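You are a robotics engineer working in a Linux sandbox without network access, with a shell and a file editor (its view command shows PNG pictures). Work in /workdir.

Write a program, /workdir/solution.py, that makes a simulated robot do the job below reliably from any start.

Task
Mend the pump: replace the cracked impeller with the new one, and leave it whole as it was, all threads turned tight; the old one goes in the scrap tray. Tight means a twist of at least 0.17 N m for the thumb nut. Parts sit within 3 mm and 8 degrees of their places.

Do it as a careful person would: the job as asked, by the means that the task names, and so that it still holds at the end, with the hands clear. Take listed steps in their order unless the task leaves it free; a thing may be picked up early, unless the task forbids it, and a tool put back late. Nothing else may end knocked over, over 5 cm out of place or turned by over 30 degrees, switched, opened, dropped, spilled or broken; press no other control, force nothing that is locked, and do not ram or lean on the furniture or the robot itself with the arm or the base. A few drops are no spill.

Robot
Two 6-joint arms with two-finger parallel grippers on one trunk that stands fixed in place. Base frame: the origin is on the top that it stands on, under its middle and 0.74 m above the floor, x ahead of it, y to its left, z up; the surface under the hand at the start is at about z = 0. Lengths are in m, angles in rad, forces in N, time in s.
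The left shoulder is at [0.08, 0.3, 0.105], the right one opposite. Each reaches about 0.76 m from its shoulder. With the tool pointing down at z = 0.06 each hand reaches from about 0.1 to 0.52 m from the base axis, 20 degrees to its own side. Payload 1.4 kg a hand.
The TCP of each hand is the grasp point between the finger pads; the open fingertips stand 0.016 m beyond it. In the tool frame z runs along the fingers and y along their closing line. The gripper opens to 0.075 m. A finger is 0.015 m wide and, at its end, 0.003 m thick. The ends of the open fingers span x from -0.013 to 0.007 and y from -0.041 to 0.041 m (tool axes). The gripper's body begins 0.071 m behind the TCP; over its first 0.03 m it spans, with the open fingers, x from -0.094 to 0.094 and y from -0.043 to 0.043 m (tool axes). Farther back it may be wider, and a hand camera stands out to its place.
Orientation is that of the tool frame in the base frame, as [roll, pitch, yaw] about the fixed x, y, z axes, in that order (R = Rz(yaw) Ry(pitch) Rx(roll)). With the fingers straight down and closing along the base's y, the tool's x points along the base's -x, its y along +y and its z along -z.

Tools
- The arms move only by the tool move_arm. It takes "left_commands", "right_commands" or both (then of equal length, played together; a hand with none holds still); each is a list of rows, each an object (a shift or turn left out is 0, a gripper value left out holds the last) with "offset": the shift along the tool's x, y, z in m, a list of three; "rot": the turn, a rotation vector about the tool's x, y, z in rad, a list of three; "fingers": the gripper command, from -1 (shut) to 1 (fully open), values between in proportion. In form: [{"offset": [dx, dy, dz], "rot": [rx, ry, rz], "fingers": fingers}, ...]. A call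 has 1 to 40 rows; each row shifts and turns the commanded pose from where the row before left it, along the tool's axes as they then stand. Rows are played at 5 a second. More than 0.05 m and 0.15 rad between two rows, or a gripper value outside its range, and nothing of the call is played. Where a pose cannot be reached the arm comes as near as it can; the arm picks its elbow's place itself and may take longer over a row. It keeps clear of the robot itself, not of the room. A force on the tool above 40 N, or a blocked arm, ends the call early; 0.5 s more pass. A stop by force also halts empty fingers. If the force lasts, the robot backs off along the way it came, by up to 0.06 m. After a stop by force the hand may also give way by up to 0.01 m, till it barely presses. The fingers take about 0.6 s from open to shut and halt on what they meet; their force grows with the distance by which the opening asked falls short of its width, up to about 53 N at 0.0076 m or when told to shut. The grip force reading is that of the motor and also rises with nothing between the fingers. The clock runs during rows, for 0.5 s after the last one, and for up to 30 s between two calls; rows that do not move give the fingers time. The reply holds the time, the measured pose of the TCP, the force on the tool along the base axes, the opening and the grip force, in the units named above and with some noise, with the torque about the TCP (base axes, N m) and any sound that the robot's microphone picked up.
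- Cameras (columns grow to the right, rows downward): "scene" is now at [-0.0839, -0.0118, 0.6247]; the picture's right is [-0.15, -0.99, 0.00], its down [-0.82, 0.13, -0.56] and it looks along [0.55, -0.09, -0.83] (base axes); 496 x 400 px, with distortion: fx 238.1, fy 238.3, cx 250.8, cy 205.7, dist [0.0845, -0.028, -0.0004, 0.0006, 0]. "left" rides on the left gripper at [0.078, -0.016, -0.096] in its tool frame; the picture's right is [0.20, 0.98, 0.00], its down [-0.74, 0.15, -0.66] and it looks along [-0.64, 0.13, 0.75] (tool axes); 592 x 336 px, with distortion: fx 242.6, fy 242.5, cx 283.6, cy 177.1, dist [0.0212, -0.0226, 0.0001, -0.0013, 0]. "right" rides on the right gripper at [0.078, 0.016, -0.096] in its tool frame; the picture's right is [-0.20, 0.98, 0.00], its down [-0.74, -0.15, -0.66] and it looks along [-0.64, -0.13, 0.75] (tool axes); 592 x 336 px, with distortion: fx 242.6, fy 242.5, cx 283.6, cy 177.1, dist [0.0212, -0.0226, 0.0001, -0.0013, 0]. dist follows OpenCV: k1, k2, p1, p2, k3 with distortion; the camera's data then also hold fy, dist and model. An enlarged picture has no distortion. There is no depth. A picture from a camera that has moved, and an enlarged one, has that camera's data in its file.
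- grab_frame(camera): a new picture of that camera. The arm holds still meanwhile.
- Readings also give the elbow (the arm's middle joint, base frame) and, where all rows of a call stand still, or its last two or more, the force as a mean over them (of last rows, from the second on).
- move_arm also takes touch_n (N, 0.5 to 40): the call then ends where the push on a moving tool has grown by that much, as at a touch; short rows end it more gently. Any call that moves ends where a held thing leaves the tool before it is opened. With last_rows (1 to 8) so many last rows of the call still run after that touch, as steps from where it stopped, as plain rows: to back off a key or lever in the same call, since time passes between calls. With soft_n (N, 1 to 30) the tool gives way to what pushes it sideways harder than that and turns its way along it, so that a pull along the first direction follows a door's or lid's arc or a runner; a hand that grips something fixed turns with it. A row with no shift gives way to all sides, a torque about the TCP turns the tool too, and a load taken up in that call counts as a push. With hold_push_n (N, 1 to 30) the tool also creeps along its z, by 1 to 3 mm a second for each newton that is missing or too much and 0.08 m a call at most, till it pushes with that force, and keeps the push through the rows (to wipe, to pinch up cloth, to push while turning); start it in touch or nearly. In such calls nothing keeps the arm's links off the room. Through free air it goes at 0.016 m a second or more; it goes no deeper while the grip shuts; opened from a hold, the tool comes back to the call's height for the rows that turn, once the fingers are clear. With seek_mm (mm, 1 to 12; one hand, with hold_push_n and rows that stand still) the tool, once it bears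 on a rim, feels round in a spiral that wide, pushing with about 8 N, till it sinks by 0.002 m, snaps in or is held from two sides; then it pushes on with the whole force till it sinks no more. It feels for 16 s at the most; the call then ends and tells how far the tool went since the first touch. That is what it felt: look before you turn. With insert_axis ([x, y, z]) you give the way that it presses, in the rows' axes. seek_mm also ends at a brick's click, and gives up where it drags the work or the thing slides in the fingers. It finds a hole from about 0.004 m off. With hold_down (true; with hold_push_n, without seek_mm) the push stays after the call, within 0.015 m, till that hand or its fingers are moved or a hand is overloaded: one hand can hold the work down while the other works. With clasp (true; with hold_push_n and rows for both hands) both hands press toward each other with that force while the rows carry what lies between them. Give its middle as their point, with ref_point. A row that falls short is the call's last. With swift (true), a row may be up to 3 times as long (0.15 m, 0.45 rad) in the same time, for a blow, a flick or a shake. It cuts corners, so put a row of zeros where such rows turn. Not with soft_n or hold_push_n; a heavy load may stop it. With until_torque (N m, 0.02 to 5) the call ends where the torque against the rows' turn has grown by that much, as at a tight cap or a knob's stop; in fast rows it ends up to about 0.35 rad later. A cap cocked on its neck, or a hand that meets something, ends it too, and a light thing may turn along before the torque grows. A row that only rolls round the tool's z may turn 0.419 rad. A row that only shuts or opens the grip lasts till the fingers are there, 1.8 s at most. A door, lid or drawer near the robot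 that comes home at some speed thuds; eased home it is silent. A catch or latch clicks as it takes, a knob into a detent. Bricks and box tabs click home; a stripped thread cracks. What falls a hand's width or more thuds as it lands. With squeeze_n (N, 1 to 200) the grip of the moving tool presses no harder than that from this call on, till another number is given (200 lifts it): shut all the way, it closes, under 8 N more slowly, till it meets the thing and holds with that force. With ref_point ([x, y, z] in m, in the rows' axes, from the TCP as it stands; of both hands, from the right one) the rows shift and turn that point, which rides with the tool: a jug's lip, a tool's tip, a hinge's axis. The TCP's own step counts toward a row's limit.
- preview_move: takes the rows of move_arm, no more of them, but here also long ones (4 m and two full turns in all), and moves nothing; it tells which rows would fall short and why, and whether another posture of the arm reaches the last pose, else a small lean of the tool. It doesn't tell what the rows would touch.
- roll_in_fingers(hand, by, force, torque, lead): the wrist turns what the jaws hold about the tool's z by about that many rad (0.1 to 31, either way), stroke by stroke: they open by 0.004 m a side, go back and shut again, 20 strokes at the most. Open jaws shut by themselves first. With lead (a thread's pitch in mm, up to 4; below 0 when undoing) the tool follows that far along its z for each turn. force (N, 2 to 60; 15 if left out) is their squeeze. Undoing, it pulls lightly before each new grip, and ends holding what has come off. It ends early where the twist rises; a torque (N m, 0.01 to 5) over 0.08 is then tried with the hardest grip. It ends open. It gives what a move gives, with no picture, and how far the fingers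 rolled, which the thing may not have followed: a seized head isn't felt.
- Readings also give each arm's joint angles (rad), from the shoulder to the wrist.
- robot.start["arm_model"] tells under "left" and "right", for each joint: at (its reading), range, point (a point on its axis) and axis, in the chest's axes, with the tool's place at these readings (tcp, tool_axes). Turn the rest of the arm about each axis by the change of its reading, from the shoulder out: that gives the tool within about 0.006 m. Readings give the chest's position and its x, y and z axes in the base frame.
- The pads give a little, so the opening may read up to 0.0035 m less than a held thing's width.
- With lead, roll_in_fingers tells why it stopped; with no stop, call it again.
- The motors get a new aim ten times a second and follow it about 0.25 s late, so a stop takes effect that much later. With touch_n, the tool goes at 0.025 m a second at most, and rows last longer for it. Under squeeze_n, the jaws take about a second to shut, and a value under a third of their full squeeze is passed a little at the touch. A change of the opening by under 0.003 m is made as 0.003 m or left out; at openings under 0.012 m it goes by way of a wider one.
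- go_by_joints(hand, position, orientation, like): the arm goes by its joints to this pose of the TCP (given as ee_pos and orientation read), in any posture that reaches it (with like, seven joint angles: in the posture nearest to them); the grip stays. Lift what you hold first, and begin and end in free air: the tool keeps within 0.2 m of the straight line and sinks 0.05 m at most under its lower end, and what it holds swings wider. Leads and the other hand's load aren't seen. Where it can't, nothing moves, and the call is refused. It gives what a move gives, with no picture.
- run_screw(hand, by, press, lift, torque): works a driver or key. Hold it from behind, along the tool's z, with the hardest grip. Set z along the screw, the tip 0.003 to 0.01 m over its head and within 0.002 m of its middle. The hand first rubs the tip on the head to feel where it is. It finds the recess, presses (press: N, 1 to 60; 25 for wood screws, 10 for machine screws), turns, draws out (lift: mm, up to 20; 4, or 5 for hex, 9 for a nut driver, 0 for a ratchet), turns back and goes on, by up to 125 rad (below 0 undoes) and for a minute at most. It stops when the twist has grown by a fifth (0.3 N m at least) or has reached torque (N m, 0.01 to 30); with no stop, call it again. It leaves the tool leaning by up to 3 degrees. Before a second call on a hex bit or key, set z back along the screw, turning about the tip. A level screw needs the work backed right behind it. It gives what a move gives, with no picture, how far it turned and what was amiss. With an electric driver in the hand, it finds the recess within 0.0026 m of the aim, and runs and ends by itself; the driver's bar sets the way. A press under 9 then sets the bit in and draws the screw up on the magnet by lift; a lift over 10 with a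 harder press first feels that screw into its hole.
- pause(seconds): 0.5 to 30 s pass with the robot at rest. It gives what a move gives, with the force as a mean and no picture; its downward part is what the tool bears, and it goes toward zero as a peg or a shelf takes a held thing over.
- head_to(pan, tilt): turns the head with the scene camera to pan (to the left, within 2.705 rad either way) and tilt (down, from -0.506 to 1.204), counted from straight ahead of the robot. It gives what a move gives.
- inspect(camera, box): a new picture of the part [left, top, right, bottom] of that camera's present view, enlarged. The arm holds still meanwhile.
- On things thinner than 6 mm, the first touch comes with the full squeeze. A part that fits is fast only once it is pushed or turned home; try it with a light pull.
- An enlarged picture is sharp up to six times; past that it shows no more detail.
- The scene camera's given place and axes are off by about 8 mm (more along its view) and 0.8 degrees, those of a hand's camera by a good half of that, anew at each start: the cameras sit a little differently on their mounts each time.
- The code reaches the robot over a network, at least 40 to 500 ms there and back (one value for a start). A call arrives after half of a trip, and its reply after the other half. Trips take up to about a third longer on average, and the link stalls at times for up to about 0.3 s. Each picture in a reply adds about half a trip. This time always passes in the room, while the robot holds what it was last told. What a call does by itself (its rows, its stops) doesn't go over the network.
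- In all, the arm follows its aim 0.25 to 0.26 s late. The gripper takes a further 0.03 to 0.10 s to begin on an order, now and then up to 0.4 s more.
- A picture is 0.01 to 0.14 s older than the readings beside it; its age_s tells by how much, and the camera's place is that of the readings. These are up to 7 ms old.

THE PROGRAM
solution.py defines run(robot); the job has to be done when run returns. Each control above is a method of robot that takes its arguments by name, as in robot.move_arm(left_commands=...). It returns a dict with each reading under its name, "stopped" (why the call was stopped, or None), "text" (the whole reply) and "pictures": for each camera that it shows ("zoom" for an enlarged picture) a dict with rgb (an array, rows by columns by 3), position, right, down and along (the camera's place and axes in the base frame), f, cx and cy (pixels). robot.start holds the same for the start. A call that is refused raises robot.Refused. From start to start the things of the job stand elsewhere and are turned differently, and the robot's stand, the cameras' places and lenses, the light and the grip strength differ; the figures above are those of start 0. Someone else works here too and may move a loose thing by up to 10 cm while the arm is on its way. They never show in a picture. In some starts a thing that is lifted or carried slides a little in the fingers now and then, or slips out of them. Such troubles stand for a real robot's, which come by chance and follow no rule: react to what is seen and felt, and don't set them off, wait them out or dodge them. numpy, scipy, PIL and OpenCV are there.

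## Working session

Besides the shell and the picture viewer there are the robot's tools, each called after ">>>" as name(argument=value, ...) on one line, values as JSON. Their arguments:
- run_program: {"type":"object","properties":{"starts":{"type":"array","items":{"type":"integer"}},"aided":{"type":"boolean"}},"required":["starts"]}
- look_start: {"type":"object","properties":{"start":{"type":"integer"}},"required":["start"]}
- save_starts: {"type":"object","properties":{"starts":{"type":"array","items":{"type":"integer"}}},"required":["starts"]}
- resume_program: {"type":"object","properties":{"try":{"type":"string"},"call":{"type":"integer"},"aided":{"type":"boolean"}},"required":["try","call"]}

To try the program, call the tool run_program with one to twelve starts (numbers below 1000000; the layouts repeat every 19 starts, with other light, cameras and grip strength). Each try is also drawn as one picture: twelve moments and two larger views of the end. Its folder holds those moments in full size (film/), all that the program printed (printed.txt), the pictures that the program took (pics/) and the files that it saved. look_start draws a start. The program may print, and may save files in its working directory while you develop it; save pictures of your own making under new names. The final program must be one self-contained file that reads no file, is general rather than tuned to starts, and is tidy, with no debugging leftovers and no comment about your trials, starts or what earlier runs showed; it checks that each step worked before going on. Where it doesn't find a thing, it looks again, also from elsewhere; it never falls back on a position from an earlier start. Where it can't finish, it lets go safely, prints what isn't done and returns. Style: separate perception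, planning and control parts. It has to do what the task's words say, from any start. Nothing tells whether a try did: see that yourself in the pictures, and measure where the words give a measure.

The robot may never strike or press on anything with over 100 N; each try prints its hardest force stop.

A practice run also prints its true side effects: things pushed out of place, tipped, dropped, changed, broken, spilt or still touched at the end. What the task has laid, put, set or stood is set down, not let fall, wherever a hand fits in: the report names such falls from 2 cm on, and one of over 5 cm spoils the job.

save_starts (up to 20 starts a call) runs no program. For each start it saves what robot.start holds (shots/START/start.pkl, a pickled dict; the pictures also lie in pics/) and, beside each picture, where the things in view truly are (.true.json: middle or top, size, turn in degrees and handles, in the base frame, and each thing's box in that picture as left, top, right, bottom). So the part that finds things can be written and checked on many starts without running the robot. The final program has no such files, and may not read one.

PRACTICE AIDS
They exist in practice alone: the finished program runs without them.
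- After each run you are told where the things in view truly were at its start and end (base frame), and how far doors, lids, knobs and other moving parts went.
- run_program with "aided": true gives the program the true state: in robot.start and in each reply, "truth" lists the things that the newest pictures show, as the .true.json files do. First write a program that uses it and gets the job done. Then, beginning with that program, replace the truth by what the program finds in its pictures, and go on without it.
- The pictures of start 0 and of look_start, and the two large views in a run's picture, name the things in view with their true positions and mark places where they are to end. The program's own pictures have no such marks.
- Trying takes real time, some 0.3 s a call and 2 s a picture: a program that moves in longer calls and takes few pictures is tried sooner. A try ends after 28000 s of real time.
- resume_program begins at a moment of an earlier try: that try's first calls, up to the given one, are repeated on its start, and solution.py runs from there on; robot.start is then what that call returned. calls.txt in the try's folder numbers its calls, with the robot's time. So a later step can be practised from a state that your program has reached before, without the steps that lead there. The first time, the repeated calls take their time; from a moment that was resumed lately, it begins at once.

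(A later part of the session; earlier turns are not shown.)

```bash
cd /workdir; cat src/4_control.py; cat src/harness.py; cat lg.sh
```

```text
# ======================================================================================
# Control: one soft arm with its gripper and camera
# ======================================================================================

STIFFNESS = np.array([80, 80, 80, 10, 10, 10.0])                   # N m per rad of lag
STICKING = np.array([0.008, 0.016, 0.013, 0.009, 0.010, 0.011])    # lag at which a joint breaks loose
SLIDING = np.array([0.005, 0.010, 0.007, 0.005, 0.007, 0.007])     # lag while it slides
SCATTER = np.array([0.003, 0.0035, 0.004, 0.0035, 0.0025, 0.003])  # how far a small step strays
JOINT_SETS = [np.array(chosen) for chosen in itertools.product((False, True), repeat=6) if any(chosen)]
WIDEST = 0.075


class Arm:
    """Commands are kept as joint angles, so the lag behind them tells the load on each joint."""

    def __init__(self, robot, side):
        start = robot.start
        self.robot, self.side = robot, side
        self.motors = Chain(start["arm_model"][side], pose(start["chest position"], np.transpose(start["chest axes"])))
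        self.chain = self.motors
        self.errors = np.zeros(9)
        self.doubt = np.diag(np.square([0.02] * 3 + [0.04] * 3 + [0.015, 0.015, 0.02]))
        self.read(start)
        self.home, self.command, self.sent, self.holds = self.pose, None, None, None
        self.lens = View(start["pictures"][side])
        self.mount = inverse(self.pose) @ self.lens.pose

    @property
    def pose(self):
        return self.chain.pose(self.q)

    def read(self, reply):
        def reading(name):
            return reply[f"{self.side}_{name}"]
        T = pose(reading("ee_pos"), Rotation.from_euler("xyz", reading("orientation")).as_matrix())
        self.q = self.motors.solve(T, np.array(reading("joint angles"))[self.motors.joints], margin=-0.1)
        self.opening, self.twist = reading("opening"), reading("wrist_torque")[2]

    def resync(self):
        """Makes the command known by sending the arm to where it stands."""
        q = np.clip(self.q, self.motors.low + 0.005, self.motors.high - 0.005)
        T = self.motors.pose(q)
        try:
            self.read(self.robot.go_by_joints(hand=self.side, position=T[:3, 3].tolist(),
                                              orientation=Rotation.from_matrix(T[:3, :3]).as_euler("xyz").tolist()))
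        except self.robot.Refused:
            pass
        self.command = self.sent = q

    def play(self, steps, rest=1, **options):
        """Plays joint commands and, given as plain numbers, openings of the fingers."""
        if self.command is None:
            self.resync()
        rows, swift = [], False
        sag = self.straining(self.chain, self.holds.weight if self.holds else 0)
        for step in steps:
            if np.isscalar(step):
                rows.append({"fingers": float(np.clip(2 * step / WIDEST - 1, -1, 1))})
                continue
            self.command, step = step, np.clip(step + sag, self.motors.low + 0.004, self.motors.high - 0.004)
            size = gap(self.motors.pose(self.sent), self.motors.pose(step))
            pieces = int(max(np.linalg.norm(size[:3]) / 0.12, np.linalg.norm(size[3:]) / 0.44)) + 1
            swift |= np.linalg.norm(size[:3]) > 0.048 or np.linalg.norm(size[3:]) > 0.145
            for q in np.linspace(self.sent, step, pieces + 1)[1:]:
                move = inverse(self.motors.pose(self.sent)) @ self.motors.pose(q)
                rows.append({"offset": move[:3, 3].tolist(), "rot": Rotation.from_matrix(move[:3, :3]).as_rotvec().tolist()})
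                self.sent = q
        rows += [{} for _ in range(rest)]
        stopped = None
        while rows and not stopped:
            reply = self.robot.move_arm(**{f"{self.side}_commands": rows[:40]}, swift=bool(swift), **options)
            self.read(reply)
            rows, stopped = rows[40:], reply["stopped"]
        if stopped:
            self.resync()
        if self.holds and self.opening < self.holds.least_width:
            part, self.holds = self.holds, None
            part.pose = levelled(self.pose @ part.grip)
            raise Lost(part, self, "slipped out of the fingers")
        return not stopped

    def led(self, path, start=None):
        """Commands that run ahead of a joint path by as much as friction makes the joints trail."""
        way, commands = np.zeros(6), []
        for before, q in zip([self.q if start is None else start, *path], path):
            way = np.clip(way + (q - before) / 0.004, -1, 1)
            commands.append(q + way * SLIDING)
        return commands

    def straining(self, chain, force=0.0, twist=0.0):
        """The lag at which the joints exert an upward force and a twist about the vertical."""
        return chain.pose_and_jacobian(self.q)[1].T @ (0, 0, force, 0, 0, twist) / STIFFNESS

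    def glide(self, *legs, opening=None):
        """Moves through legs of tool poses, with a short halt at each corner."""
        poses = [T for leg in legs for T in leg + leg[-1:]]
        return self.play([opening] * (opening is not None) + self.led(self.chain.follow(poses, self.q)), rest=0)

    def move(self, goal, pace=0.008, opening=None):
        return self.glide(self.chain.sweep(self.pose, goal, pace, 0.2), opening=opening)

    def settle(self, chain, goal, tolerance, tries=10):
        """Nudges as few joints as it takes until the chain's end is within tolerance of the goal."""
        for attempt in range(tries + 1):
            T, J = chain.pose_and_jacobian(self.q)
            miss, J = gap(T, goal) / tolerance, J / np.array(tolerance)[:, None]
            if max(np.hypot(*miss[:2]), *np.abs(miss[2:])) < 1:
                return True
            if attempt == tries:
                return False
            options = []
            for chosen in JOINT_SETS:
                step = np.zeros(6)
                step[chosen] = np.linalg.lstsq(J[:, chosen], miss, rcond=None)[0]
                options.append((np.square(miss - J @ step).sum() + 0.6 * np.square(J * SCATTER * chosen).sum(), step))
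            step = min(options, key=lambda option: option[0])[1]
            kick = np.sign(step) * np.maximum(np.abs(step) + SLIDING, 1.1 * STICKING)
            self.play([self.q + kick, self.q + step + np.sign(step) * SLIDING])

    def dip(self, chain, depth, force):
        """Lowers the chain's end by the shoulder alone, so that no other joint strays, and leans on it."""
        lever = chain.pose_and_jacobian(self.q)[1][2, SHOULDER]
        shoulder = np.eye(6)[SHOULDER]
        angle = -depth / lever - np.sign(lever) * SLIDING[SHOULDER] - force * lever / STIFFNESS[SHOULDER]
        self.play([self.q + shoulder * angle * share for share in np.linspace(0, 1, 6)])

    def slide(self, chain, goal, most_force, step=0.004):
        """Pushes or pulls the chain's end straight to the goal, harder while it is held back."""
        way, force = np.sign(goal[2, 3] - chain.pose(self.q)[2, 3]), 0.0
        for _ in range(40):
            left = way * (goal[2, 3] - chain.pose(self.q)[2, 3])
            if left < 0.001 or force > most_force:
                break
            aim = chain.solve(raised(goal, -way * max(left - step, 0)), self.q)
            command = self.led([aim])[0] + self.straining(chain, way * force)
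            self.play(list(np.linspace(self.command, command, 3)[1:]))
            gain = left - way * (goal[2, 3] - chain.pose(self.q)[2, 3])
            force = max(force + (3 if gain < 0.3 * min(step, left) else -1.5 if gain > 1.2 * step else 0), 0)
        self.relax()
        return left < 0.001

    def seek(self, force):
        """Feels round in a small spiral until the held part sinks in."""
        self.play([], rest=5, hold_push_n=force, seek_mm=4)
        self.resync()

    def relax(self):
        self.play([self.q], rest=0)

    def shut(self, squeeze):
        self.play([self.q, 0.0], rest=0, squeeze_n=squeeze)

    def let_go(self, opening):
        self.holds = None
        self.play([self.q, opening], rest=0)

    # ---- the hand's camera

    def picture(self, points):
        """A picture from the hand, enlarged on the given points."""
        self.lens.pose = self.pose @ self.mount
        view = View(self.robot.inspect(camera=self.side, box=frame_around(self.lens, points))["pictures"]["zoom"])
        view.pose = self.lens.pose
        return view

    def look(self, points):
        """Such a picture with the fingers left out."""
        return self.picture(points).covering([apply(self.pose, corners) for corners in finger_solids(self.opening)])

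    def past_load(self, view):
        return view.covering(self.holds.solids(self.pose @ self.holds.grip), 0.002) if self.holds else view

    def find_camera(self):
        """Finds where the camera truly sits on the hand, from the outline of the open fingers."""
        view = self.picture(apply(self.pose, list(itertools.product((-0.03, 0.02), (-0.058, 0.058), (-0.01, 0.02)))))
        shape = finger_shape(self.opening, self.mount[:3, 3])
        fit = locate(view, shape, self.pose, span=0.012, depth=0.016, spread=(0.01,) * 3 + (0.007,) * 3)
        if fit.support > 0.5:
            self.mount = inverse(fit.pose) @ view.pose
        return fit.support > 0.5

    def uncertainty(self, T, sloppiness):
        """The covariance, in its own frame, of a fixed thing's pose as the hand sees it."""
        tool, J = self.chain.pose_and_jacobian(self.q)
        J = np.r_[J[:3] + np.cross(J[3:].T, T[:3, 3] - tool[:3, 3]).T, J[3:]]
        J = np.r_[T[:3, :3].T @ J[:3], T[:3, :3].T @ J[3:]]
        return sloppiness ** 2 * (J @ J.T + np.diag(np.square([0.05] * 3 + [0.3] * 3)))

    def correct(self, true_pose):
        """Learns the joints' offsets and the foot's place from a sighting of the tool's true pose."""
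        def foot_shift():
            return placed(*self.errors[6:8], 0, self.errors[8])
        T, J = self.motors.corrected(foot_shift(), self.errors[:6]).pose_and_jacobian(self.q)
        H = np.c_[J, np.eye(6)[:, :2], np.r_[np.cross(UP, T[:3, 3]), UP]]
        noise = 0.005 ** 2 * J @ J.T + np.diag(np.square([0.0005] * 3 + [0.005] * 3))
        self.doubt[:6, :6] += 0.002 ** 2 * np.eye(6)
        gain = self.doubt @ H.T @ np.linalg.inv(H @ self.doubt @ H.T + noise)
        self.errors = self.errors + gain @ gap(T, true_pose)
        self.doubt = self.doubt - gain @ H @ self.doubt
        offsets = self.motors.corrected(foot_shift(), 0).solve(true_pose, self.q + self.errors[:6], margin=-0.5) - self.q
        self.chain = self.motors.corrected(foot_shift(), offsets)


class Head:
    """The scene camera."""

    def __init__(self, robot):
        self.robot, self.mount = robot, np.eye(4)
        self.lens = View(robot.start["pictures"]["scene"])

    def look(self, points):
        """A picture from the head, enlarged on the given points."""
        aimed = copy.copy(self.lens)
        aimed.pose = aimed.pose @ self.mount
        view = View(self.robot.inspect(camera="scene", box=frame_around(aimed, points))["pictures"]["zoom"])
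        view.pose = view.pose @ self.mount
        return view

    def glances(self):
        """Whole pictures: first as the head stands, then turned to other parts of the table."""
        for aim in (None, (0.0, 1.0), (0.6, 1.0), (-0.6, 1.0), (0.0, 0.8)):
            if aim:
                self.robot.head_to(pan=aim[0], tilt=aim[1])
            self.lens = View(self.robot.grab_frame(camera="scene")["pictures"]["scene"])
            yield copy.copy(self.lens)

    def level(self, T):
        """Calibrates the camera on a thing seen at pose T that stands on the table; gives its pose after that."""
        camera = self.lens.pose @ self.mount
        tilt = levelled(T)[:3, :3] @ T[:3, :3].T
        fix = pose(camera[:3, 3] - tilt @ camera[:3, 3], tilt)
        fix = pose(-camera[:3, 2] * (fix @ T)[2, 3] / camera[2, 2]) @ fix
        self.mount = inverse(self.lens.pose) @ fix @ camera
        return fix @ T


def frame_around(view, points):
    """The box of a camera's picture that holds the points."""
    pixels = view.project(points).reshape(-1, 2)
    low = np.clip(pixels.min(0), 0, view.size - 30)
    high = np.clip(pixels.max(0), low + 30, view.size)
    return [int(value) for value in (*low, *high)]


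# ---------------------------------------------------------------- development harness
import pickle, traceback, time, sys
np.set_printoptions(precision=4, suppress=True, linewidth=200)
PICS = []; SEEN = set()
def log(*a):
    with open('log.txt', 'a') as f: _print(*a, file=f)
_print = print
def print(*a): log('PRINT', *a); _print(*a)
def mm(v): return '[' + ' '.join('%.1f' % (1000 * x) for x in v) + ']'
def dg(v): return '[' + ' '.join('%.1f' % np.degrees(x) for x in v) + ']'
class Counted:
    def __init__(s, robot, n=0): s.robot, s.n, s.start, s.Refused, s.last = robot, n, robot.start, robot.Refused, robot.start
    def __getattr__(s, k):
        if k.startswith('__'): raise AttributeError(k)
        def f(**kw):
            s.n += 1
            r = getattr(s.robot, k)(**kw)
            if 'time_s' in r and 'left_ee_pos' in r: s.last = r
            if r.get('truth'):
                s.truth = r['truth']
                for t in s.truth:
                    if 'centre' not in t or t['name'] == 'scrap': continue
                    key = (t['name'], tuple(t['centre']), t['yaw'], t.get('tilt'))
                    if key not in SEEN: SEEN.add(key); log('      T', *key)
            extra = [l for l in r['text'].split('\n') if not l.startswith(('left_', 'right_', 'chest', 'head', 'time_s', 'left joints', 'right joints'))]
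            if k in ('move_arm', 'go_by_joints') and (r.get('stopped') or extra): log('!!', s.n, k, r.get('stopped'), *extra)
            return r
        return f
def caller(depth=2):
    names = []; f = sys._getframe(depth)
    while f and len(names) < 3:
        if f.f_code.co_name not in ('wrapper', 'glide', 'run', '<lambda>', 'drive', 'measure', 'carry_out', '<genexpr>'): names.append(f.f_code.co_name)
        f = f.f_back
    return '<'.join(names)
_play = Arm.play
def play(s, *a, **k):
    try: return _play(s, *a, **k)
    finally:
        T = s.pose; r = s.robot.last; P = T @ s.holds.grip if s.holds else None
        log(s.robot.n, '%.0f' % r['time_s'], s.side[0], caller(), mm(T[:3, 3]), dg(T[:2, 2]), 'roll %.2f' % s.chain.roll_of(T), 'lag', ((s.sent - s.q) * 1000).round().astype(int),
            'f', r[s.side + '_wrist_force'], 'mz', r[s.side + '_wrist_torque'][2], 'w', s.opening, *(['part', mm(P[:3, 3])] if s.holds else []))
Arm.play = play
_locate = locate
def locate(view, shape, guess, *a, **k):
    t = time.time(); fit = _locate(view, shape, guess, *a, **k); d = gap(guess, fit.pose)
    log('   fit', len(PICS), caller(), '%.2f' % fit.support, fit.count, 'at', mm(fit.pose[:3, 3]), 'by', mm(d[:3]), dg(d[3:]), '%.1fs' % (time.time() - t))
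    v = copy.copy(view); v.channels = None; v.rgb = cv2.imencode('.png', view.rgb)[1]; v.covered = cv2.imencode('.png', view.covered)[1]
    PICS.append(dict(loose=1, view=v.__dict__, edges=shape.edges.tobytes(), posts=shape.posts, solids=shape.solids, guess=guess, a=a, k=k, fit=fit.pose, support=fit.support, tag=caller()))
    return fit
_correct = Arm.correct
def correct(s, T):
    d = gap(s.pose, T); _correct(s, T)
    log('   corrected', mm(d[:3]), dg(d[3:]), 'bias', dg(s.errors[:6]), mm(s.errors[6:8]), dg(s.errors[8:]))
Arm.correct = correct
CLASSES = {c.__name__: c for c in (Job, Arm, Head, Nut, Cover, Tray, Impeller, NewImpeller, Chain, Block, Shape, View)}
class Saver(pickle.Pickler):
    def persistent_id(s, o):
        if isinstance(o, Counted): return 'robot'
        if isinstance(o, type) and o.__name__ in CLASSES: return o.__name__
class Loader(pickle.Unpickler):
    def persistent_load(s, k): return s.robot if k == 'robot' else CLASSES[k]
def checkpoint(job, k):
    Saver(open('ck_%s.pkl' % k, 'wb')).dump((job, job.head.robot.n, None))
    log('CHECKPOINT', k, 'call', job.head.robot.n)
def restore(robot, path):
    l = Loader(open('/workdir/runs/' + path, 'rb')); l.robot = Counted(robot)
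    job, l.robot.n, _ = l.load()
    return job
def drive(robot, ck=None, first=0, last=99, then=None):
    k = None
    job = restore(robot, ck) if ck else Job(Counted(robot))
    try:
        for k, (name, step, *args) in list(enumerate(job.steps()))[first:last + 1]:
            log('=== STEP', k, name); job.carry_out(step, *args); checkpoint(job, k)
        if then: then(job)
    except Exception:
        log(traceback.format_exc()); _print('step', k, traceback.format_exc()[-250:])
    finally:
        pickle.dump(PICS, open('fits.pkl', 'wb'))
#!/bin/bash
# lg.sh run from to : compact log (L=1 keeps the lag)
sed -n "${2:-1},${3:-99999}p" runs/$1/log.txt | sed -E 's/<<module>//; s/<_run_code//; s/ bias .*//; s/  +/ /g; s/\[ /[/g; s/,//g; s/^([0-9]+ [0-9]+ . [a-z_]+<[a-z_]+)<[a-z_]+/\1/' | if [ -z "$L" ]; then sed -E 's/lag \[[^]]*\] //'; else cat; fi | cut -c1-${W:-190}
```

```bash
cd /workdir; cat src/2_perception.py
```

```text
# ======================================================================================
# Perception: pictures and the fitting of edge models
# ======================================================================================

# Contrast of an edge (inside less outside) in the channels brightness, yellowness and redness.
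LIGHT, YELLOW, RED = np.eye(3)
EITHER = np.zeros(3)
# When an edge shows: always, on the side facing the camera, on the other side, on the outline
# of the whole shape, or on that outline where the line of sight grazes an upright wall.
ALWAYS, NEAR, FAR, OUTLINE, GRAZING = range(5)
TABLE = (0.02, -0.48), (0.62, 0.48)  # corners of the part of the table that is searched


def channels(rgb, blur):
    r, g, b = np.moveaxis(np.log(cv2.GaussianBlur(rgb.astype(np.float32), (0, 0), blur) + 14), 2, 0)
    return np.dstack([(r + g + b) / 3, 0.45 * r + 0.55 * g - b, 2 * (r - g)]).astype(np.float32)


class View:
    """A picture without distortion, and where its camera stood."""

    def __init__(self, picture):
        self.rgb, self.f = picture["rgb"], picture["f"]
        self.centre = np.array([picture["cx"], picture["cy"]])
        if "dist" in picture:
            ideal = np.array([[self.f, 0, self.centre[0]], [0, self.f, self.centre[1]], [0, 0, 1]])
            lens = ideal.copy()
            lens[1, 1] = picture["fy"]
            self.rgb = cv2.undistort(self.rgb, lens, np.array(picture["dist"], float), None, ideal)
        axes = np.c_[picture["right"], picture["down"], picture["along"]]
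        self.pose = pose(picture["position"], Rotation.from_matrix(axes).as_matrix())
        self.size = np.array(self.rgb.shape[1::-1])
        self.channels = channels(self.rgb, 0.8)
        self.covered = self.blank()

    def blank(self):
        return np.zeros(self.rgb.shape[:2], np.uint8)

    def pixels(self, points):
        """Where points in the camera's frame appear."""
        return self.centre + self.f * points[..., :2] / np.maximum(points[..., 2:], 1e-3)

    def project(self, points):
        """Where points in the base frame appear."""
        return self.pixels(apply(inverse(self.pose), points))

    def on_level(self, pixels, z):
        """The points at height z that appear at these pixels."""
        flat = (np.asarray(pixels, float) - self.centre) / self.f
        rays = np.concatenate([flat, np.ones(flat.shape[:-1] + (1,))], -1) @ self.pose[:3, :3].T
        return self.pose[:3, 3] + rays * (z - self.pose[2, 3]) / np.minimum(rays[..., 2:], -1e-3)

    def paint(self, solids):
        """The mask of convex solids, each given by its corners in the camera's frame."""
        mask = self.blank()
        for corners in solids:
            spots = np.round(np.clip(self.pixels(corners), -8000, 8000) * 8).astype(np.int32)
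            cv2.fillConvexPoly(mask, cv2.convexHull(spots), 1, cv2.LINE_8, 3)
        return mask

    def covering(self, solids, margin=0.0012):
        """This view with the parts left out that lie behind solids given in the base frame."""
        width = 2 * int(margin * self.f / 0.13 + 1.5) + 1
        mask = self.paint([apply(inverse(self.pose), corners) for corners in solids])
        view = copy.copy(self)
        view.covered = self.covered | cv2.dilate(mask, cv2.getStructuringElement(cv2.MORPH_ELLIPSE, (width, width)))
        return view

    def sample(self, image, pixels):
        spots = np.clip(np.round(pixels).astype(int), 0, self.size - 1)
        return image[spots[..., 1], spots[..., 0]]


EDGE = np.dtype([("at", float, 3), ("along", float, 3), ("out", float, 3), ("sign", float, 3),
                 ("shows", int), ("weight", float), ("loose", bool)])


def edges(points, along, out, sign, shows, weight):
    made = np.zeros(len(points), EDGE)
    for name, value in zip(EDGE.names, (points, along, out, sign, shows, weight)):
        made[name] = value
    return made


def rim(radius, z, count, sign=EITHER, shows=ALWAYS, weight=1.0, centre=(0, 0)):
    out = ring(1, 0, count)
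    return edges(ring(radius, z, count, centre), np.cross(UP, out), out, sign, shows, weight)


def line(start, end, out, count, sign=EITHER, shows=ALWAYS, weight=1.0):
    span = np.subtract(end, start)
    return edges(start + np.outer((np.arange(count) + 0.5) / count, span), unit(span), out, sign, shows, weight)


class Shape:
    """Edge points of a thing, the upright posts that can hide them and the solids of its outline."""

    def __init__(self, edge_lists=(), posts=(), solids=()):
        self.edges = np.concatenate(list(edge_lists) + [np.zeros(0, EDGE)])
        self.posts, self.solids = list(posts), list(solids)

    def __add__(self, other):
        return Shape([self.edges, other.edges], self.posts + other.posts, self.solids + other.solids)

    def mapped(self, matrix=np.eye(3), shift=np.zeros(3)):
        """The shape turned about its z or squashed, and then shifted."""
        moved = self.edges.copy()
        moved["at"] = moved["at"] @ matrix.T + shift
        moved["along"] = unit(moved["along"] @ matrix.T)
        moved["out"] = unit(moved["out"] @ np.linalg.inv(matrix))
        posts = [(*(matrix[:2, :2] @ (x, y) + shift[:2]), bottom + shift[2], top + shift[2], radius)
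                 for x, y, bottom, top, radius in self.posts]
        return Shape([moved], posts, [corners @ matrix.T + shift for corners in self.solids])

    def loosened(self):
        """The shape as a piece that has some play, at right angles to z, in a larger one."""
        shape = self.mapped()
        shape.edges["loose"] = True
        return shape

    def deformed(self, matrix, play):
        """The shape squashed, with its loose piece shifted."""
        shape = self.mapped(matrix)
        shape.edges["at"] += np.outer(shape.edges["loose"], play)
        return shape

    def behind_posts(self, eye):
        points = self.edges["at"]
        sight = eye - points
        hidden = np.zeros(len(points), bool)
        for x, y, bottom, top, radius in self.posts:
            enter, leave = np.sort([(z - points[:, 2]) / sight[:, 2] for z in (bottom, top)], axis=0).clip(0, 1)
            aside = points[:, :2] - (x, y)
            nearest = -(aside * sight[:, :2]).sum(1) / ((sight[:, :2] ** 2).sum(1) + 1e-12)
            miss = aside + np.clip(nearest, enter, leave)[:, None] * sight[:, :2]
            hidden |= (leave > enter + 0.004) & (np.linalg.norm(miss, axis=1) < radius)
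        return hidden

    def seen(self, view, T):
        """The edges that show at pose T in the camera's frame, their pixels and outward normals."""
        points, shows = self.edges["at"], self.edges["shows"]
        eye = inverse(T)[:3, 3]
        sight = unit(eye - points)
        facing = (sight * self.edges["out"]).sum(1)
        inner = apply(T, points)
        pixels = view.pixels(inner)
        along, out = (view.pixels(apply(T, points + 1e-4 * self.edges[key])) - pixels for key in ("along", "out"))
        normals = unit(np.c_[along[:, 1], -along[:, 0]])
        normals *= np.where((normals * out).sum(1) < 0, -1, 1)[:, None]
        good = (inner[:, 2] > 0.02) & np.all((pixels > 3) & (pixels < view.size - 4), axis=1)
        good &= ~self.behind_posts(eye) & (view.sample(view.covered, pixels) == 0)
        good &= ((shows != NEAR) | (facing > 0.08)) & ((shows != FAR) | (facing < 0.08))
        good &= (shows != GRAZING) | (np.abs(facing) < 0.2 * np.linalg.norm(sight[:, :2], axis=1))
        if self.solids:
            body = view.paint([apply(T, corners) for corners in self.solids])
            good &= (shows < OUTLINE) | (view.sample(body, pixels + 1.8 * normals) == 0)
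        return self.edges[good], pixels[good], normals[good]


def nearest_edges(view, pixels, normals, signs, reach):
    """How far along each normal the picture's matching edge lies, and how clear it is (0 to 1)."""
    steps = np.arange(-reach - 1, reach + 1.01, 0.5)
    sideways = np.c_[-normals[:, 1], normals[:, 0]]
    profile = 0
    for side in (-1, 0, 1):
        spots = ((pixels + side * sideways)[:, None] + steps[:, None] * normals[:, None]).astype(np.float32)
        profile += cv2.remap(view.channels, spots[..., 0], spots[..., 1], cv2.INTER_LINEAR,
                             borderMode=cv2.BORDER_REPLICATE) / 3
    contrast, steps = profile[:, :-4] - profile[:, 4:], steps[2:-2]
    strength = np.where(signs.any(1)[:, None], np.maximum((contrast * signs[:, None]).sum(2), 0),
                        np.linalg.norm(contrast, axis=2))
    peaks = (strength[:, 1:-1] >= strength[:, :-2]) & (strength[:, 1:-1] > strength[:, 2:])
    merit = peaks * np.minimum(strength[:, 1:-1], 0.25) * np.exp(-(steps[1:-1] / reach) ** 2)
    best = merit.argmax(1) + 1
    before, peak, after = (strength[np.arange(len(pixels)), best + k] for k in (-1, 0, 1))
    between = np.clip(0.5 * (before - after) / np.minimum(before - 2 * peak + after, -1e-6), -1, 1)
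    return steps[best] + 0.5 * between, (merit.max(1) > 0) * np.clip((peak - 0.03) / 0.1, 0, 1)


def squashing(axis, ratio):
    return np.eye(3) + (ratio - 1) * np.outer(axis, axis)


class Fit:
    """A shape's pose in the base frame, and the share of its edges that the picture bears out."""

    def __init__(self, T, support, count=0):
        self.pose, self.support, self.count = T, support, count


def refine(view, shape, start, prior, spread, reach, squash):
    """Pulls a pose in the camera's frame onto the picture's edges by robust least squares."""
    axis, expected = squash or (UP, 1.0)
    stiffness = np.diag([0.0] * 6 + [0.03 ** -2 if squash else 1e12] + [0.001 ** -2] * 2)
    stiffness[:6, :6] = np.linalg.inv(spread if np.ndim(spread) == 2 else np.diag(np.square(spread)))
    T, ratio, play = start, expected, np.zeros(3)
    for reach in np.maximum(reach * np.array([1, 0.8, 0.6, 0.4, 0.25, 0]), 2):
        shown, pixels, normals = shape.deformed(squashing(axis, ratio), play).seen(view, T)
        if len(shown) < 12:
            return Fit(view.pose @ prior, 0.0)
        offsets, clarity = nearest_edges(view, pixels, normals, shown["sign"], reach)
        targets, loose = pixels + offsets[:, None] * normals, shown["loose"][:, None]
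        rigid = (shown["at"] - loose * play) @ squashing(axis, 1 / ratio)
        for _ in range(4):
            points = rigid @ squashing(axis, ratio) + loose * play
            inner = apply(T, points)
            misses = ((targets - view.pixels(inner)) * normals).sum(1)
            slope = np.c_[normals, -(normals * inner[:, :2]).sum(1) / inner[:, 2]] * (view.f / inner[:, 2:]) @ T[:3, :3]
            J = np.c_[slope, np.cross(points, slope), (slope @ axis) * (rigid @ axis), loose * slope[:, :2]]
            weights = clarity * shown["weight"] / (1 + (4 * misses / reach) ** 2)
            home = np.r_[gap(np.eye(4), inverse(T) @ prior), expected - ratio, -play[:2]]
            step = np.linalg.solve(J.T @ (weights[:, None] * J) + stiffness, J.T @ (weights * misses) + stiffness @ home)
            T, ratio, play = T @ pose(step[:3], turn(step[3:6])), ratio + step[6], play + np.r_[step[7:], 0]
    agreeing = shown["weight"] * clarity * (np.abs(misses) < 1)
    return Fit(view.pose @ T, agreeing.sum() / shown["weight"].sum(), len(shown))


def slope_image(view, stride):
    """The slopes of a picture's channels, to the right and downward, smoothed for steps of stride pixels."""
    soft = channels(view.rgb, 0.6 * stride)
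    slopes = np.dstack([cv2.Sobel(soft, cv2.CV_32F, dx, 1 - dx) * stride / 4 for dx in (1, 0)])
    slopes[view.covered > 0] = slopes[[0, -1]] = slopes[:, [0, -1]] = 0
    return slopes


def likeness(shown, normals, slopes):
    """How well edges agree (0 to 1) with the slopes found under them, for each of many placements."""
    across = -slopes[..., :3] * normals[..., :1] - slopes[..., 3:] * normals[..., 1:]
    along = slopes[..., :3] * normals[..., 1:] - slopes[..., 3:] * normals[..., :1]
    match = np.where(shown["sign"].any(1), (across * shown["sign"]).sum(2), np.linalg.norm(across, axis=2))
    return np.clip((match - np.linalg.norm(along, axis=2)) / 0.15, 0, 1) @ shown["weight"] / shown["weight"].sum()


def coarse_poses(view, shape, prior, span, depths, yaws):
    """Tries shifts across the view, along it and turns about the part's axis; gives the best few."""
    middle = apply(prior, shape.edges["at"].mean(0))
    scale = view.f / max(middle[2], 0.02)
    stride = max(1.5, span * scale / 16)
    slopes = slope_image(view, stride)
    strides = round(span * scale / stride)
    shifts = stride * np.array(list(itertools.product(range(-strides, strides + 1), repeat=2)))
    found = []
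    for yaw, depth in itertools.product(yaws, depths):
        T = pose(unit(middle) * depth) @ prior @ placed(0, 0, 0, yaw)
        shown, pixels, normals = shape.seen(view, T)
        if len(shown) >= 12:
            merit = likeness(shown, normals, view.sample(slopes, pixels + shifts[:, None]))
            found.append((merit.max(), pose(np.r_[shifts[merit.argmax()] * (middle[2] + depth) / view.f, 0]) @ T))
    return [T for _, T in sorted(found, key=lambda entry: -entry[0])[:3]], stride


def locate(view, shape, guess, span=0.005, depth=0.0, yaws=(0.0,), spread=(0.01, 0.01, 0.01, 0.1, 0.1, 0.1), squash=None):
    """Finds a shape within span of a guessed pose; spread says how far each freedom may stray.

    spread is six deviations or their covariance, in the shape's frame. squash is (axis, ratio)
    for a soft part that a grip has flattened by about that ratio."""
    prior = inverse(view.pose) @ guess
    depths = np.linspace(-depth, depth, 2 * int(np.ceil(depth / max(0.003, span / 5))) + 1)
    flattened = shape.mapped(squashing(*squash)) if squash else shape
    starts, stride = coarse_poses(view, flattened, prior, span, depths, yaws)
    reach = max(12 if shape.edges["loose"].any() else 6, 2.5 * stride)
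    fits = [refine(view, shape, T, prior, spread, reach, squash) for T in starts]
    return max(fits + [Fit(guess, 0.0)], key=lambda fit: fit.support)


def best_turn(view, marks, T, period):
    """The pose turned about its own axis so that the marks which tell its turn match the picture best."""
    slopes, found = slope_image(view, 1.5), []
    for yaw in np.arange(-period / 2, period / 2, 0.015):
        shown, pixels, normals = marks.seen(view, inverse(view.pose) @ T @ placed(0, 0, 0, yaw))
        if len(shown):
            found.append((len(shown) * likeness(shown, normals, view.sample(slopes, pixels[None]))[0], yaw))
    return T @ placed(0, 0, 0, max(found + [(0, 0)])[1])


def grid(area, step):
    """Points on the table between two corners, as rows along x and columns along y."""
    x, y = np.meshgrid(*(np.arange(start, end, step) for start, end in zip(*area)), indexing="ij")
    return np.dstack([x, y, 0 * x])


def blobs(view, colour, spots, height, count):
    """Poses on a grid of spots where a patch of colour, some 16 steps wide, stands out at a height above them."""
    pixels = view.project(spots + height * UP)
    shown = np.all((pixels > 0) & (pixels < view.size - 1), axis=2) & (view.sample(view.covered, pixels) == 0)
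    if not shown.any():
        return []
    value = view.sample(view.channels @ colour, pixels)
    value = np.where(shown, value - np.median(value[shown]), 0).astype(np.float32)
    strength = cv2.GaussianBlur(value, (0, 0), 4) - cv2.GaussianBlur(value, (0, 0), 10).clip(0) * 1.5
    peaks = shown & (strength > 0.05) & (strength == cv2.dilate(strength, np.ones((17, 17))))
    return [pose(spot) for spot in spots[peaks][np.argsort(-strength[peaks])[:count]]]


def sweep_grid(view, shape, spots, yaws, count):
    """The few best upright poses for a shape among a grid of spots and some turns."""
    step, spots = spots[0, 1, 1] - spots[0, 0, 1], spots.reshape(-1, 3)
    off_centre = np.abs(view.project(spots) / view.size - 0.5).max(1)
    if off_centre.min() > 0.45:
        return []
    middle, spots = spots[off_centre.argmin()], spots[off_centre < 0.5]
    slopes = slope_image(view, max(1.5, step * view.f / np.linalg.norm(middle - view.pose[:3, 3])))
    bare = copy.copy(view)
    bare.covered, merits = view.blank(), np.zeros((len(yaws), len(spots)))
    for row, yaw in zip(merits, yaws):
        shown, _, normals = shape.mapped(turn(yaw * UP)).seen(bare, inverse(view.pose) @ pose(middle))
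        thinning = len(shown) // 70 + 1
        shown, normals = shown[::thinning], normals[::thinning]
        if len(shown):
            row[:] = likeness(shown, normals, view.sample(slopes, view.project(spots[:, None] + shown["at"])))
    found = []
    for _ in range(count):
        turned, at = np.unravel_index(merits.argmax(), merits.shape)
        found.append(placed(*spots[at], yaws[turned]))
        merits[:, np.linalg.norm(spots - spots[at], axis=1) < 0.018] = 0
    return found


# ======================================================================================
# Perception: the shapes of the parts, each with its origin under its axis
# ======================================================================================

VANE_ANGLE = np.pi / 6  # of an impeller in the pump
STUDS = [0.041 * np.array([np.cos(angle), np.sin(angle), 0]) for angle in np.radians([0, 120, 240])]
BOARD_HALF, BOARD_TOP = np.array([0.062, 0.085]), 0.015
SEAT, FLANGE, SHAFT_TIP, STUD_TIP = 0.050, 0.072, 0.074, 0.0875
COVER_TOP = FLANGE + 0.004
TRAY_HALF, TRAY_FLOOR, TRAY_TOP = np.array([0.0542, 0.0483]), 0.004, 0.028
LEAFLET = np.array([(x, y, z) for x, z in ((0, 0), (0.135, 0.265)) for y in (-0.21, 0.21)])
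LEAFLET_LEAN = np.arctan2(LEAFLET[2, 0], LEAFLET[2, 2])


def board_shape():
    (x, y), lists = BOARD_HALF, []
    for side in (1, -1):
        lists += [rim(0.0041, 0.0162, 14, -YELLOW, centre=(side * 0.05, end * 0.073)) for end in (1, -1)]
        lists.append(line((side * x, -0.078, BOARD_TOP), (side * x, 0.078, BOARD_TOP), (side, 0, 0), 24, YELLOW, FAR, 0.5))
        lists.append(line((-0.056, side * y, BOARD_TOP), (0.056, side * y, BOARD_TOP), (0, side, 0), 18, YELLOW, FAR, 0.5))
    hoses = [(0, side * along, 0.038, 0.06, 0.013) for side in (1, -1) for along in (0.05, 0.062, 0.074)]
    return Shape(lists, [(0, 0, 0.06, 0.0708, 0.0495), (0, 0, BOARD_TOP, 0.06, 0.036)] + hoses)


def flange_shape():
    return Shape([rim(0.03427, FLANGE, 80, -LIGHT), rim(0.032, FLANGE, 80, LIGHT),
                  rim(0.04994, 0.0712, 100, YELLOW, FAR, 0.5)])


def wall(radius, bottom, top, count, sign, centre=(0, 0)):
    """Upright lines round a drum, of which those at its sides show."""
    return np.concatenate([line((*at[:2], bottom), (*at[:2], top), out, count, sign, GRAZING)
                           for at, out in zip(ring(radius, 0, 16, centre), ring(1, 0, 16))])


def stud_shape(foot):
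    lists = [rim(0.00292, 0.0869, 12, -YELLOW, FAR), wall(0.003, foot + 0.001, 0.0865, 8, -YELLOW)]
    return Shape(lists + [rim(0.003, foot, 12, -YELLOW, NEAR)] * (foot == FLANGE), [(0, 0, foot + 0.001, 0.0859, 0.0022)])


def cover_shape():
    lists = [rim(0.05, 0.004, 100, YELLOW, FAR), rim(0.05, 0.004, 100, EITHER, NEAR, 0.4),
             rim(0.0151, 0.004, 30, EITHER, NEAR, 0.5), rim(0.0129, 0.006, 36, -LIGHT, NEAR),
             rim(0.0129, 0.0226, 36, LIGHT, NEAR)]
    return Shape(lists, [(0, 0, 0.006, 0.0226, 0.0127), (0, 0, -0.004, 0.0036, 0.0497)])


def holes_shape():
    return Shape([rim(0.0035, 0.004, 18, -0.7 * (YELLOW + LIGHT), centre=stud) for stud in STUDS])


def nut_shape(sign):
    return Shape([rim(0.01055, 0.016, 44, sign), rim(0.0032, 0.016, 20)],
                 [(0, 0, 0.005, 0.0155, 0.012), (0, 0, 0, 0.005, 0.008)])


def stem_shape():
    return Shape([rim(0.0081, 0.0378, 40, EITHER, FAR), rim(0.0077, 0.0205, 30, EITHER, NEAR)],
                 [(0, 0, 0.021, 0.0373, 0.0071)])


def six_vanes(vane):
    return sum((vane.mapped(turn(k * np.pi / 3 * UP)) for k in range(6)), stem_shape())


def seated_shape():
    """What shows of an impeller down in the bore: its stem and the tops of its vanes."""
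    return six_vanes(Shape(line((0.0135, side * 0.00235, 0.0201), (0.0227, side * 0.00155, 0.0201), (0, side, 0), 6, LIGHT)
                           for side in (1, -1)))


def impeller_shape(sign):
    foot, top, bead, tip = 0.00125, 0.0201, 0.00204, (0.02546, 0)
    lists = [rim(bead, z, 8, sign, OUTLINE, centre=tip) for z in (foot, top)] + [wall(bead, foot, top, 6, sign, tip)]
    lists += [line((0.0128, side * 0.0024, z), (0.0227, side * 0.00155, z), (0, side, 0), 6, sign, OUTLINE)
              for side in (1, -1) for z in (foot, top)]
    blade = np.array([(x, side * y, z) for x, y in ((0.011, 0.00255), (0.0247, 0.0014)) for side in (1, -1) for z in (foot, top)])
    hub = Shape([rim(0.01224, z, 40, sign, OUTLINE) for z in (foot, 0.0205)],
                solids=[drum(0.01224, foot, 0.0205), drum(0.0079, 0.0205, 0.0383)])
    return hub + six_vanes(Shape(lists, solids=[blade, drum(bead, foot, top, 12, tip)]))


def tray_shape():
    corners = np.array([(x, y, z) for x, y in TRAY_HALF * [(1, 1), (-1, 1), (-1, -1), (1, -1)] for z in (0.001, TRAY_TOP)])
    lists = [line(0.9 * start + 0.1 * end, 0.1 * start + 0.9 * end, unit((start + end) * (1, 1, 0)), 20, RED, OUTLINE)
             for start, end in zip(corners, np.roll(corners, 2, axis=0))]
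    return Shape(lists, solids=[corners])


def leaflet_shape():
    """The outline of the leaflet, which leans back from its foot along x."""
    lists = [line(LEAFLET[0], LEAFLET[1], (-1, 0, 0), 24, -YELLOW), line(LEAFLET[2], LEAFLET[3], UP, 12)]
    return Shape(lists + [line(LEAFLET[k], LEAFLET[k + 2], LEAFLET[k], 12) for k in (0, 1)])


def finger_shape(opening, eye):
    """The edges of both fingers in the tool's frame, for a camera at eye."""
    lists = []
    for side in (1, -1):
        y = side * opening / 2
        if side * (y - eye[1]) > 0.008:
            lists.append(line((0.005, y + side * 1e-4, 0.016), (-0.004, y + side * 1e-4, 0.016), UP, 12, -LIGHT))
            lists.append(line((-0.00846, y + side * 1e-4, 0.013), (-0.03104, y + side * 1e-4, -0.02), (-1, 0, 1), 30, -LIGHT))
        for (y0, z0), (y1, z1), count in (((0.00287, 0.0132), (0.00662, -0.0078), 20), ((0.0085, -0.0147), (0.01488, -0.03), 12)):
            lists.append(line((0.007, y + side * y0, z0), (0.007, y + side * y1, z1), (0, side, 0), count, -LIGHT))
        lists.append(line((0.006, y + side * 0.0008, 0.016), (0.006, y + side * 0.0018, 0.016), UP, 4, -LIGHT))
    return Shape(lists)


def finger_solids(opening):
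    """The fingers and the slide behind them as convex solids in the tool's frame."""
    solids = [np.array(list(itertools.product((0.01, -0.094), (-0.06, 0.06), (-0.052, -0.068))))]
    for side in (1, -1):
        cuts = [[(x, side * (opening / 2 + y), z) for x in (0.007, -0.0064 - 0.684 * (0.016 - z)) for y in (0, thickness)]
                for z, thickness in ((0.016, 0.0024), (-0.012, 0.0074), (-0.052, 0.024))]
        solids += [np.array(lower + upper) for lower, upper in zip(cuts, cuts[1:])]
    return solids



# ======================================================================================
# Perception: the loose things
# ======================================================================================

FIRM, SLIPPING = 200, 30  # squeezes: the hardest, and one that slips before a nut is strained


class Thing:
    """Something loose. Its bulk is given as tiers of (radius, bottom, top); period is the turn after
    which it looks the same, and marks are small features that alone tell that turn."""
    colour = period = marks = None

    def __init__(self, name):
        self.name, self.pose = name, None
        self.radius, self.height = max(tier[0] for tier in self.tiers), self.tiers[-1][2]

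    def solids(self, T, margin=0.0):
        return [apply(T, drum(radius + margin, bottom - margin / 2, top + margin / 2)) for radius, bottom, top in self.tiers]

    def bounds(self, T, margin=0.0):
        return np.vstack(self.solids(T, margin))

    def turns(self):
        """The turns about its axis that a search has to try."""
        return np.arange(-self.period / 2, self.period / 2, 0.12) if self.period and not self.marks else (0.0,)

    def candidates(self, view, area, ground):
        """Poses in an area where a picture suggests it; ground lifts points onto what they stand over."""
        spots = ground(grid(area, self.radius / 8))
        if self.colour is None:
            return sweep_grid(view, self.shape, spots, self.turns(), 3)
        return blobs(view, self.colour, spots, self.tiers[0][2] * 0.6, 3)

    def measure(self, view, guess, span, spread, any_turn=False, squash=None):
        """Fits it to a picture near a guess; spread is how far it may stray: level, in height and in lean."""
        level, height, tilt = spread
        spread = (level, level, height, tilt, tilt, 1e-3 if not self.period else 30 if any_turn else 0.1)
        fit = locate(view, self.shape, guess, span, 1.3 * height, self.turns() if any_turn else (0.0,), spread, squash)
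        if self.marks and fit.support > 0.3:
            fit = locate(view, self.shape, best_turn(view, self.marks, fit.pose, self.period), 0.001, spread=spread[:5] + (0.02,))
        return fit


class Tray(Thing):
    shape, colour, period = tray_shape(), RED, np.pi
    tiers = [(0.06, 0, TRAY_TOP)]

    def contains(self, points):
        return np.all(np.abs(apply(inverse(self.pose), points)[..., :2]) < TRAY_HALF, axis=-1)


class Part(Thing):
    """A part of the pump. Its foot first meets the pump at the height entry and is home at seat; seated
    is what shows of it there. It is held hold_at above its foot, where it is width wide."""
    squeeze, soft, weight, turn_play = FIRM, False, 0.0, 0.05

    def __init__(self, name, axis=np.zeros(3), fitted=True):
        super().__init__(name)
        self.axis, self.fitted, self.grip = axis, fitted, None
        self.least_width, self.open_width = self.width * (0.3 if self.soft else 0.75), self.width + 0.02
        self.headroom = self.height - self.hold_at + 0.016  # the rise that takes the fingertips off it

    def grasp_point(self):
        return apply(self.pose, self.hold_at * UP)


class Nut(Part):
    shape, seated = nut_shape(EITHER), nut_shape(-YELLOW)
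    tiers = [(0.008, 0, 0.005), (0.0115, 0.005, 0.016)]
    hold_at, width, turn_play = 0.0245, 0.023, 0.3
    seat, entry, push = COVER_TOP, STUD_TIP, 2


class Cover(Part):
    shape, seated, marks = cover_shape() + holes_shape(), cover_shape(), holes_shape()
    colour, period = YELLOW, 2 * np.pi / 3
    tiers = [(0.05, 0, 0.004), (0.015, 0.004, 0.025)]
    hold_at, width, weight, turn_play = 0.0235, 0.026, 3.0, 0.012
    seat, entry, push = FLANGE, STUD_TIP, 8


class Impeller(Part):
    shape, seated, period = impeller_shape(EITHER), seated_shape(), np.pi / 3
    tiers = [(0.0275, 0, 0.0205), (0.0082, 0.0205, 0.039)]
    hold_at, width = 0.042, 0.016
    seat, entry, push = SEAT, SHAFT_TIP, 30


class NewImpeller(Impeller):
    shape, colour = impeller_shape(-YELLOW), -YELLOW
    squeeze, soft = 12, True
```

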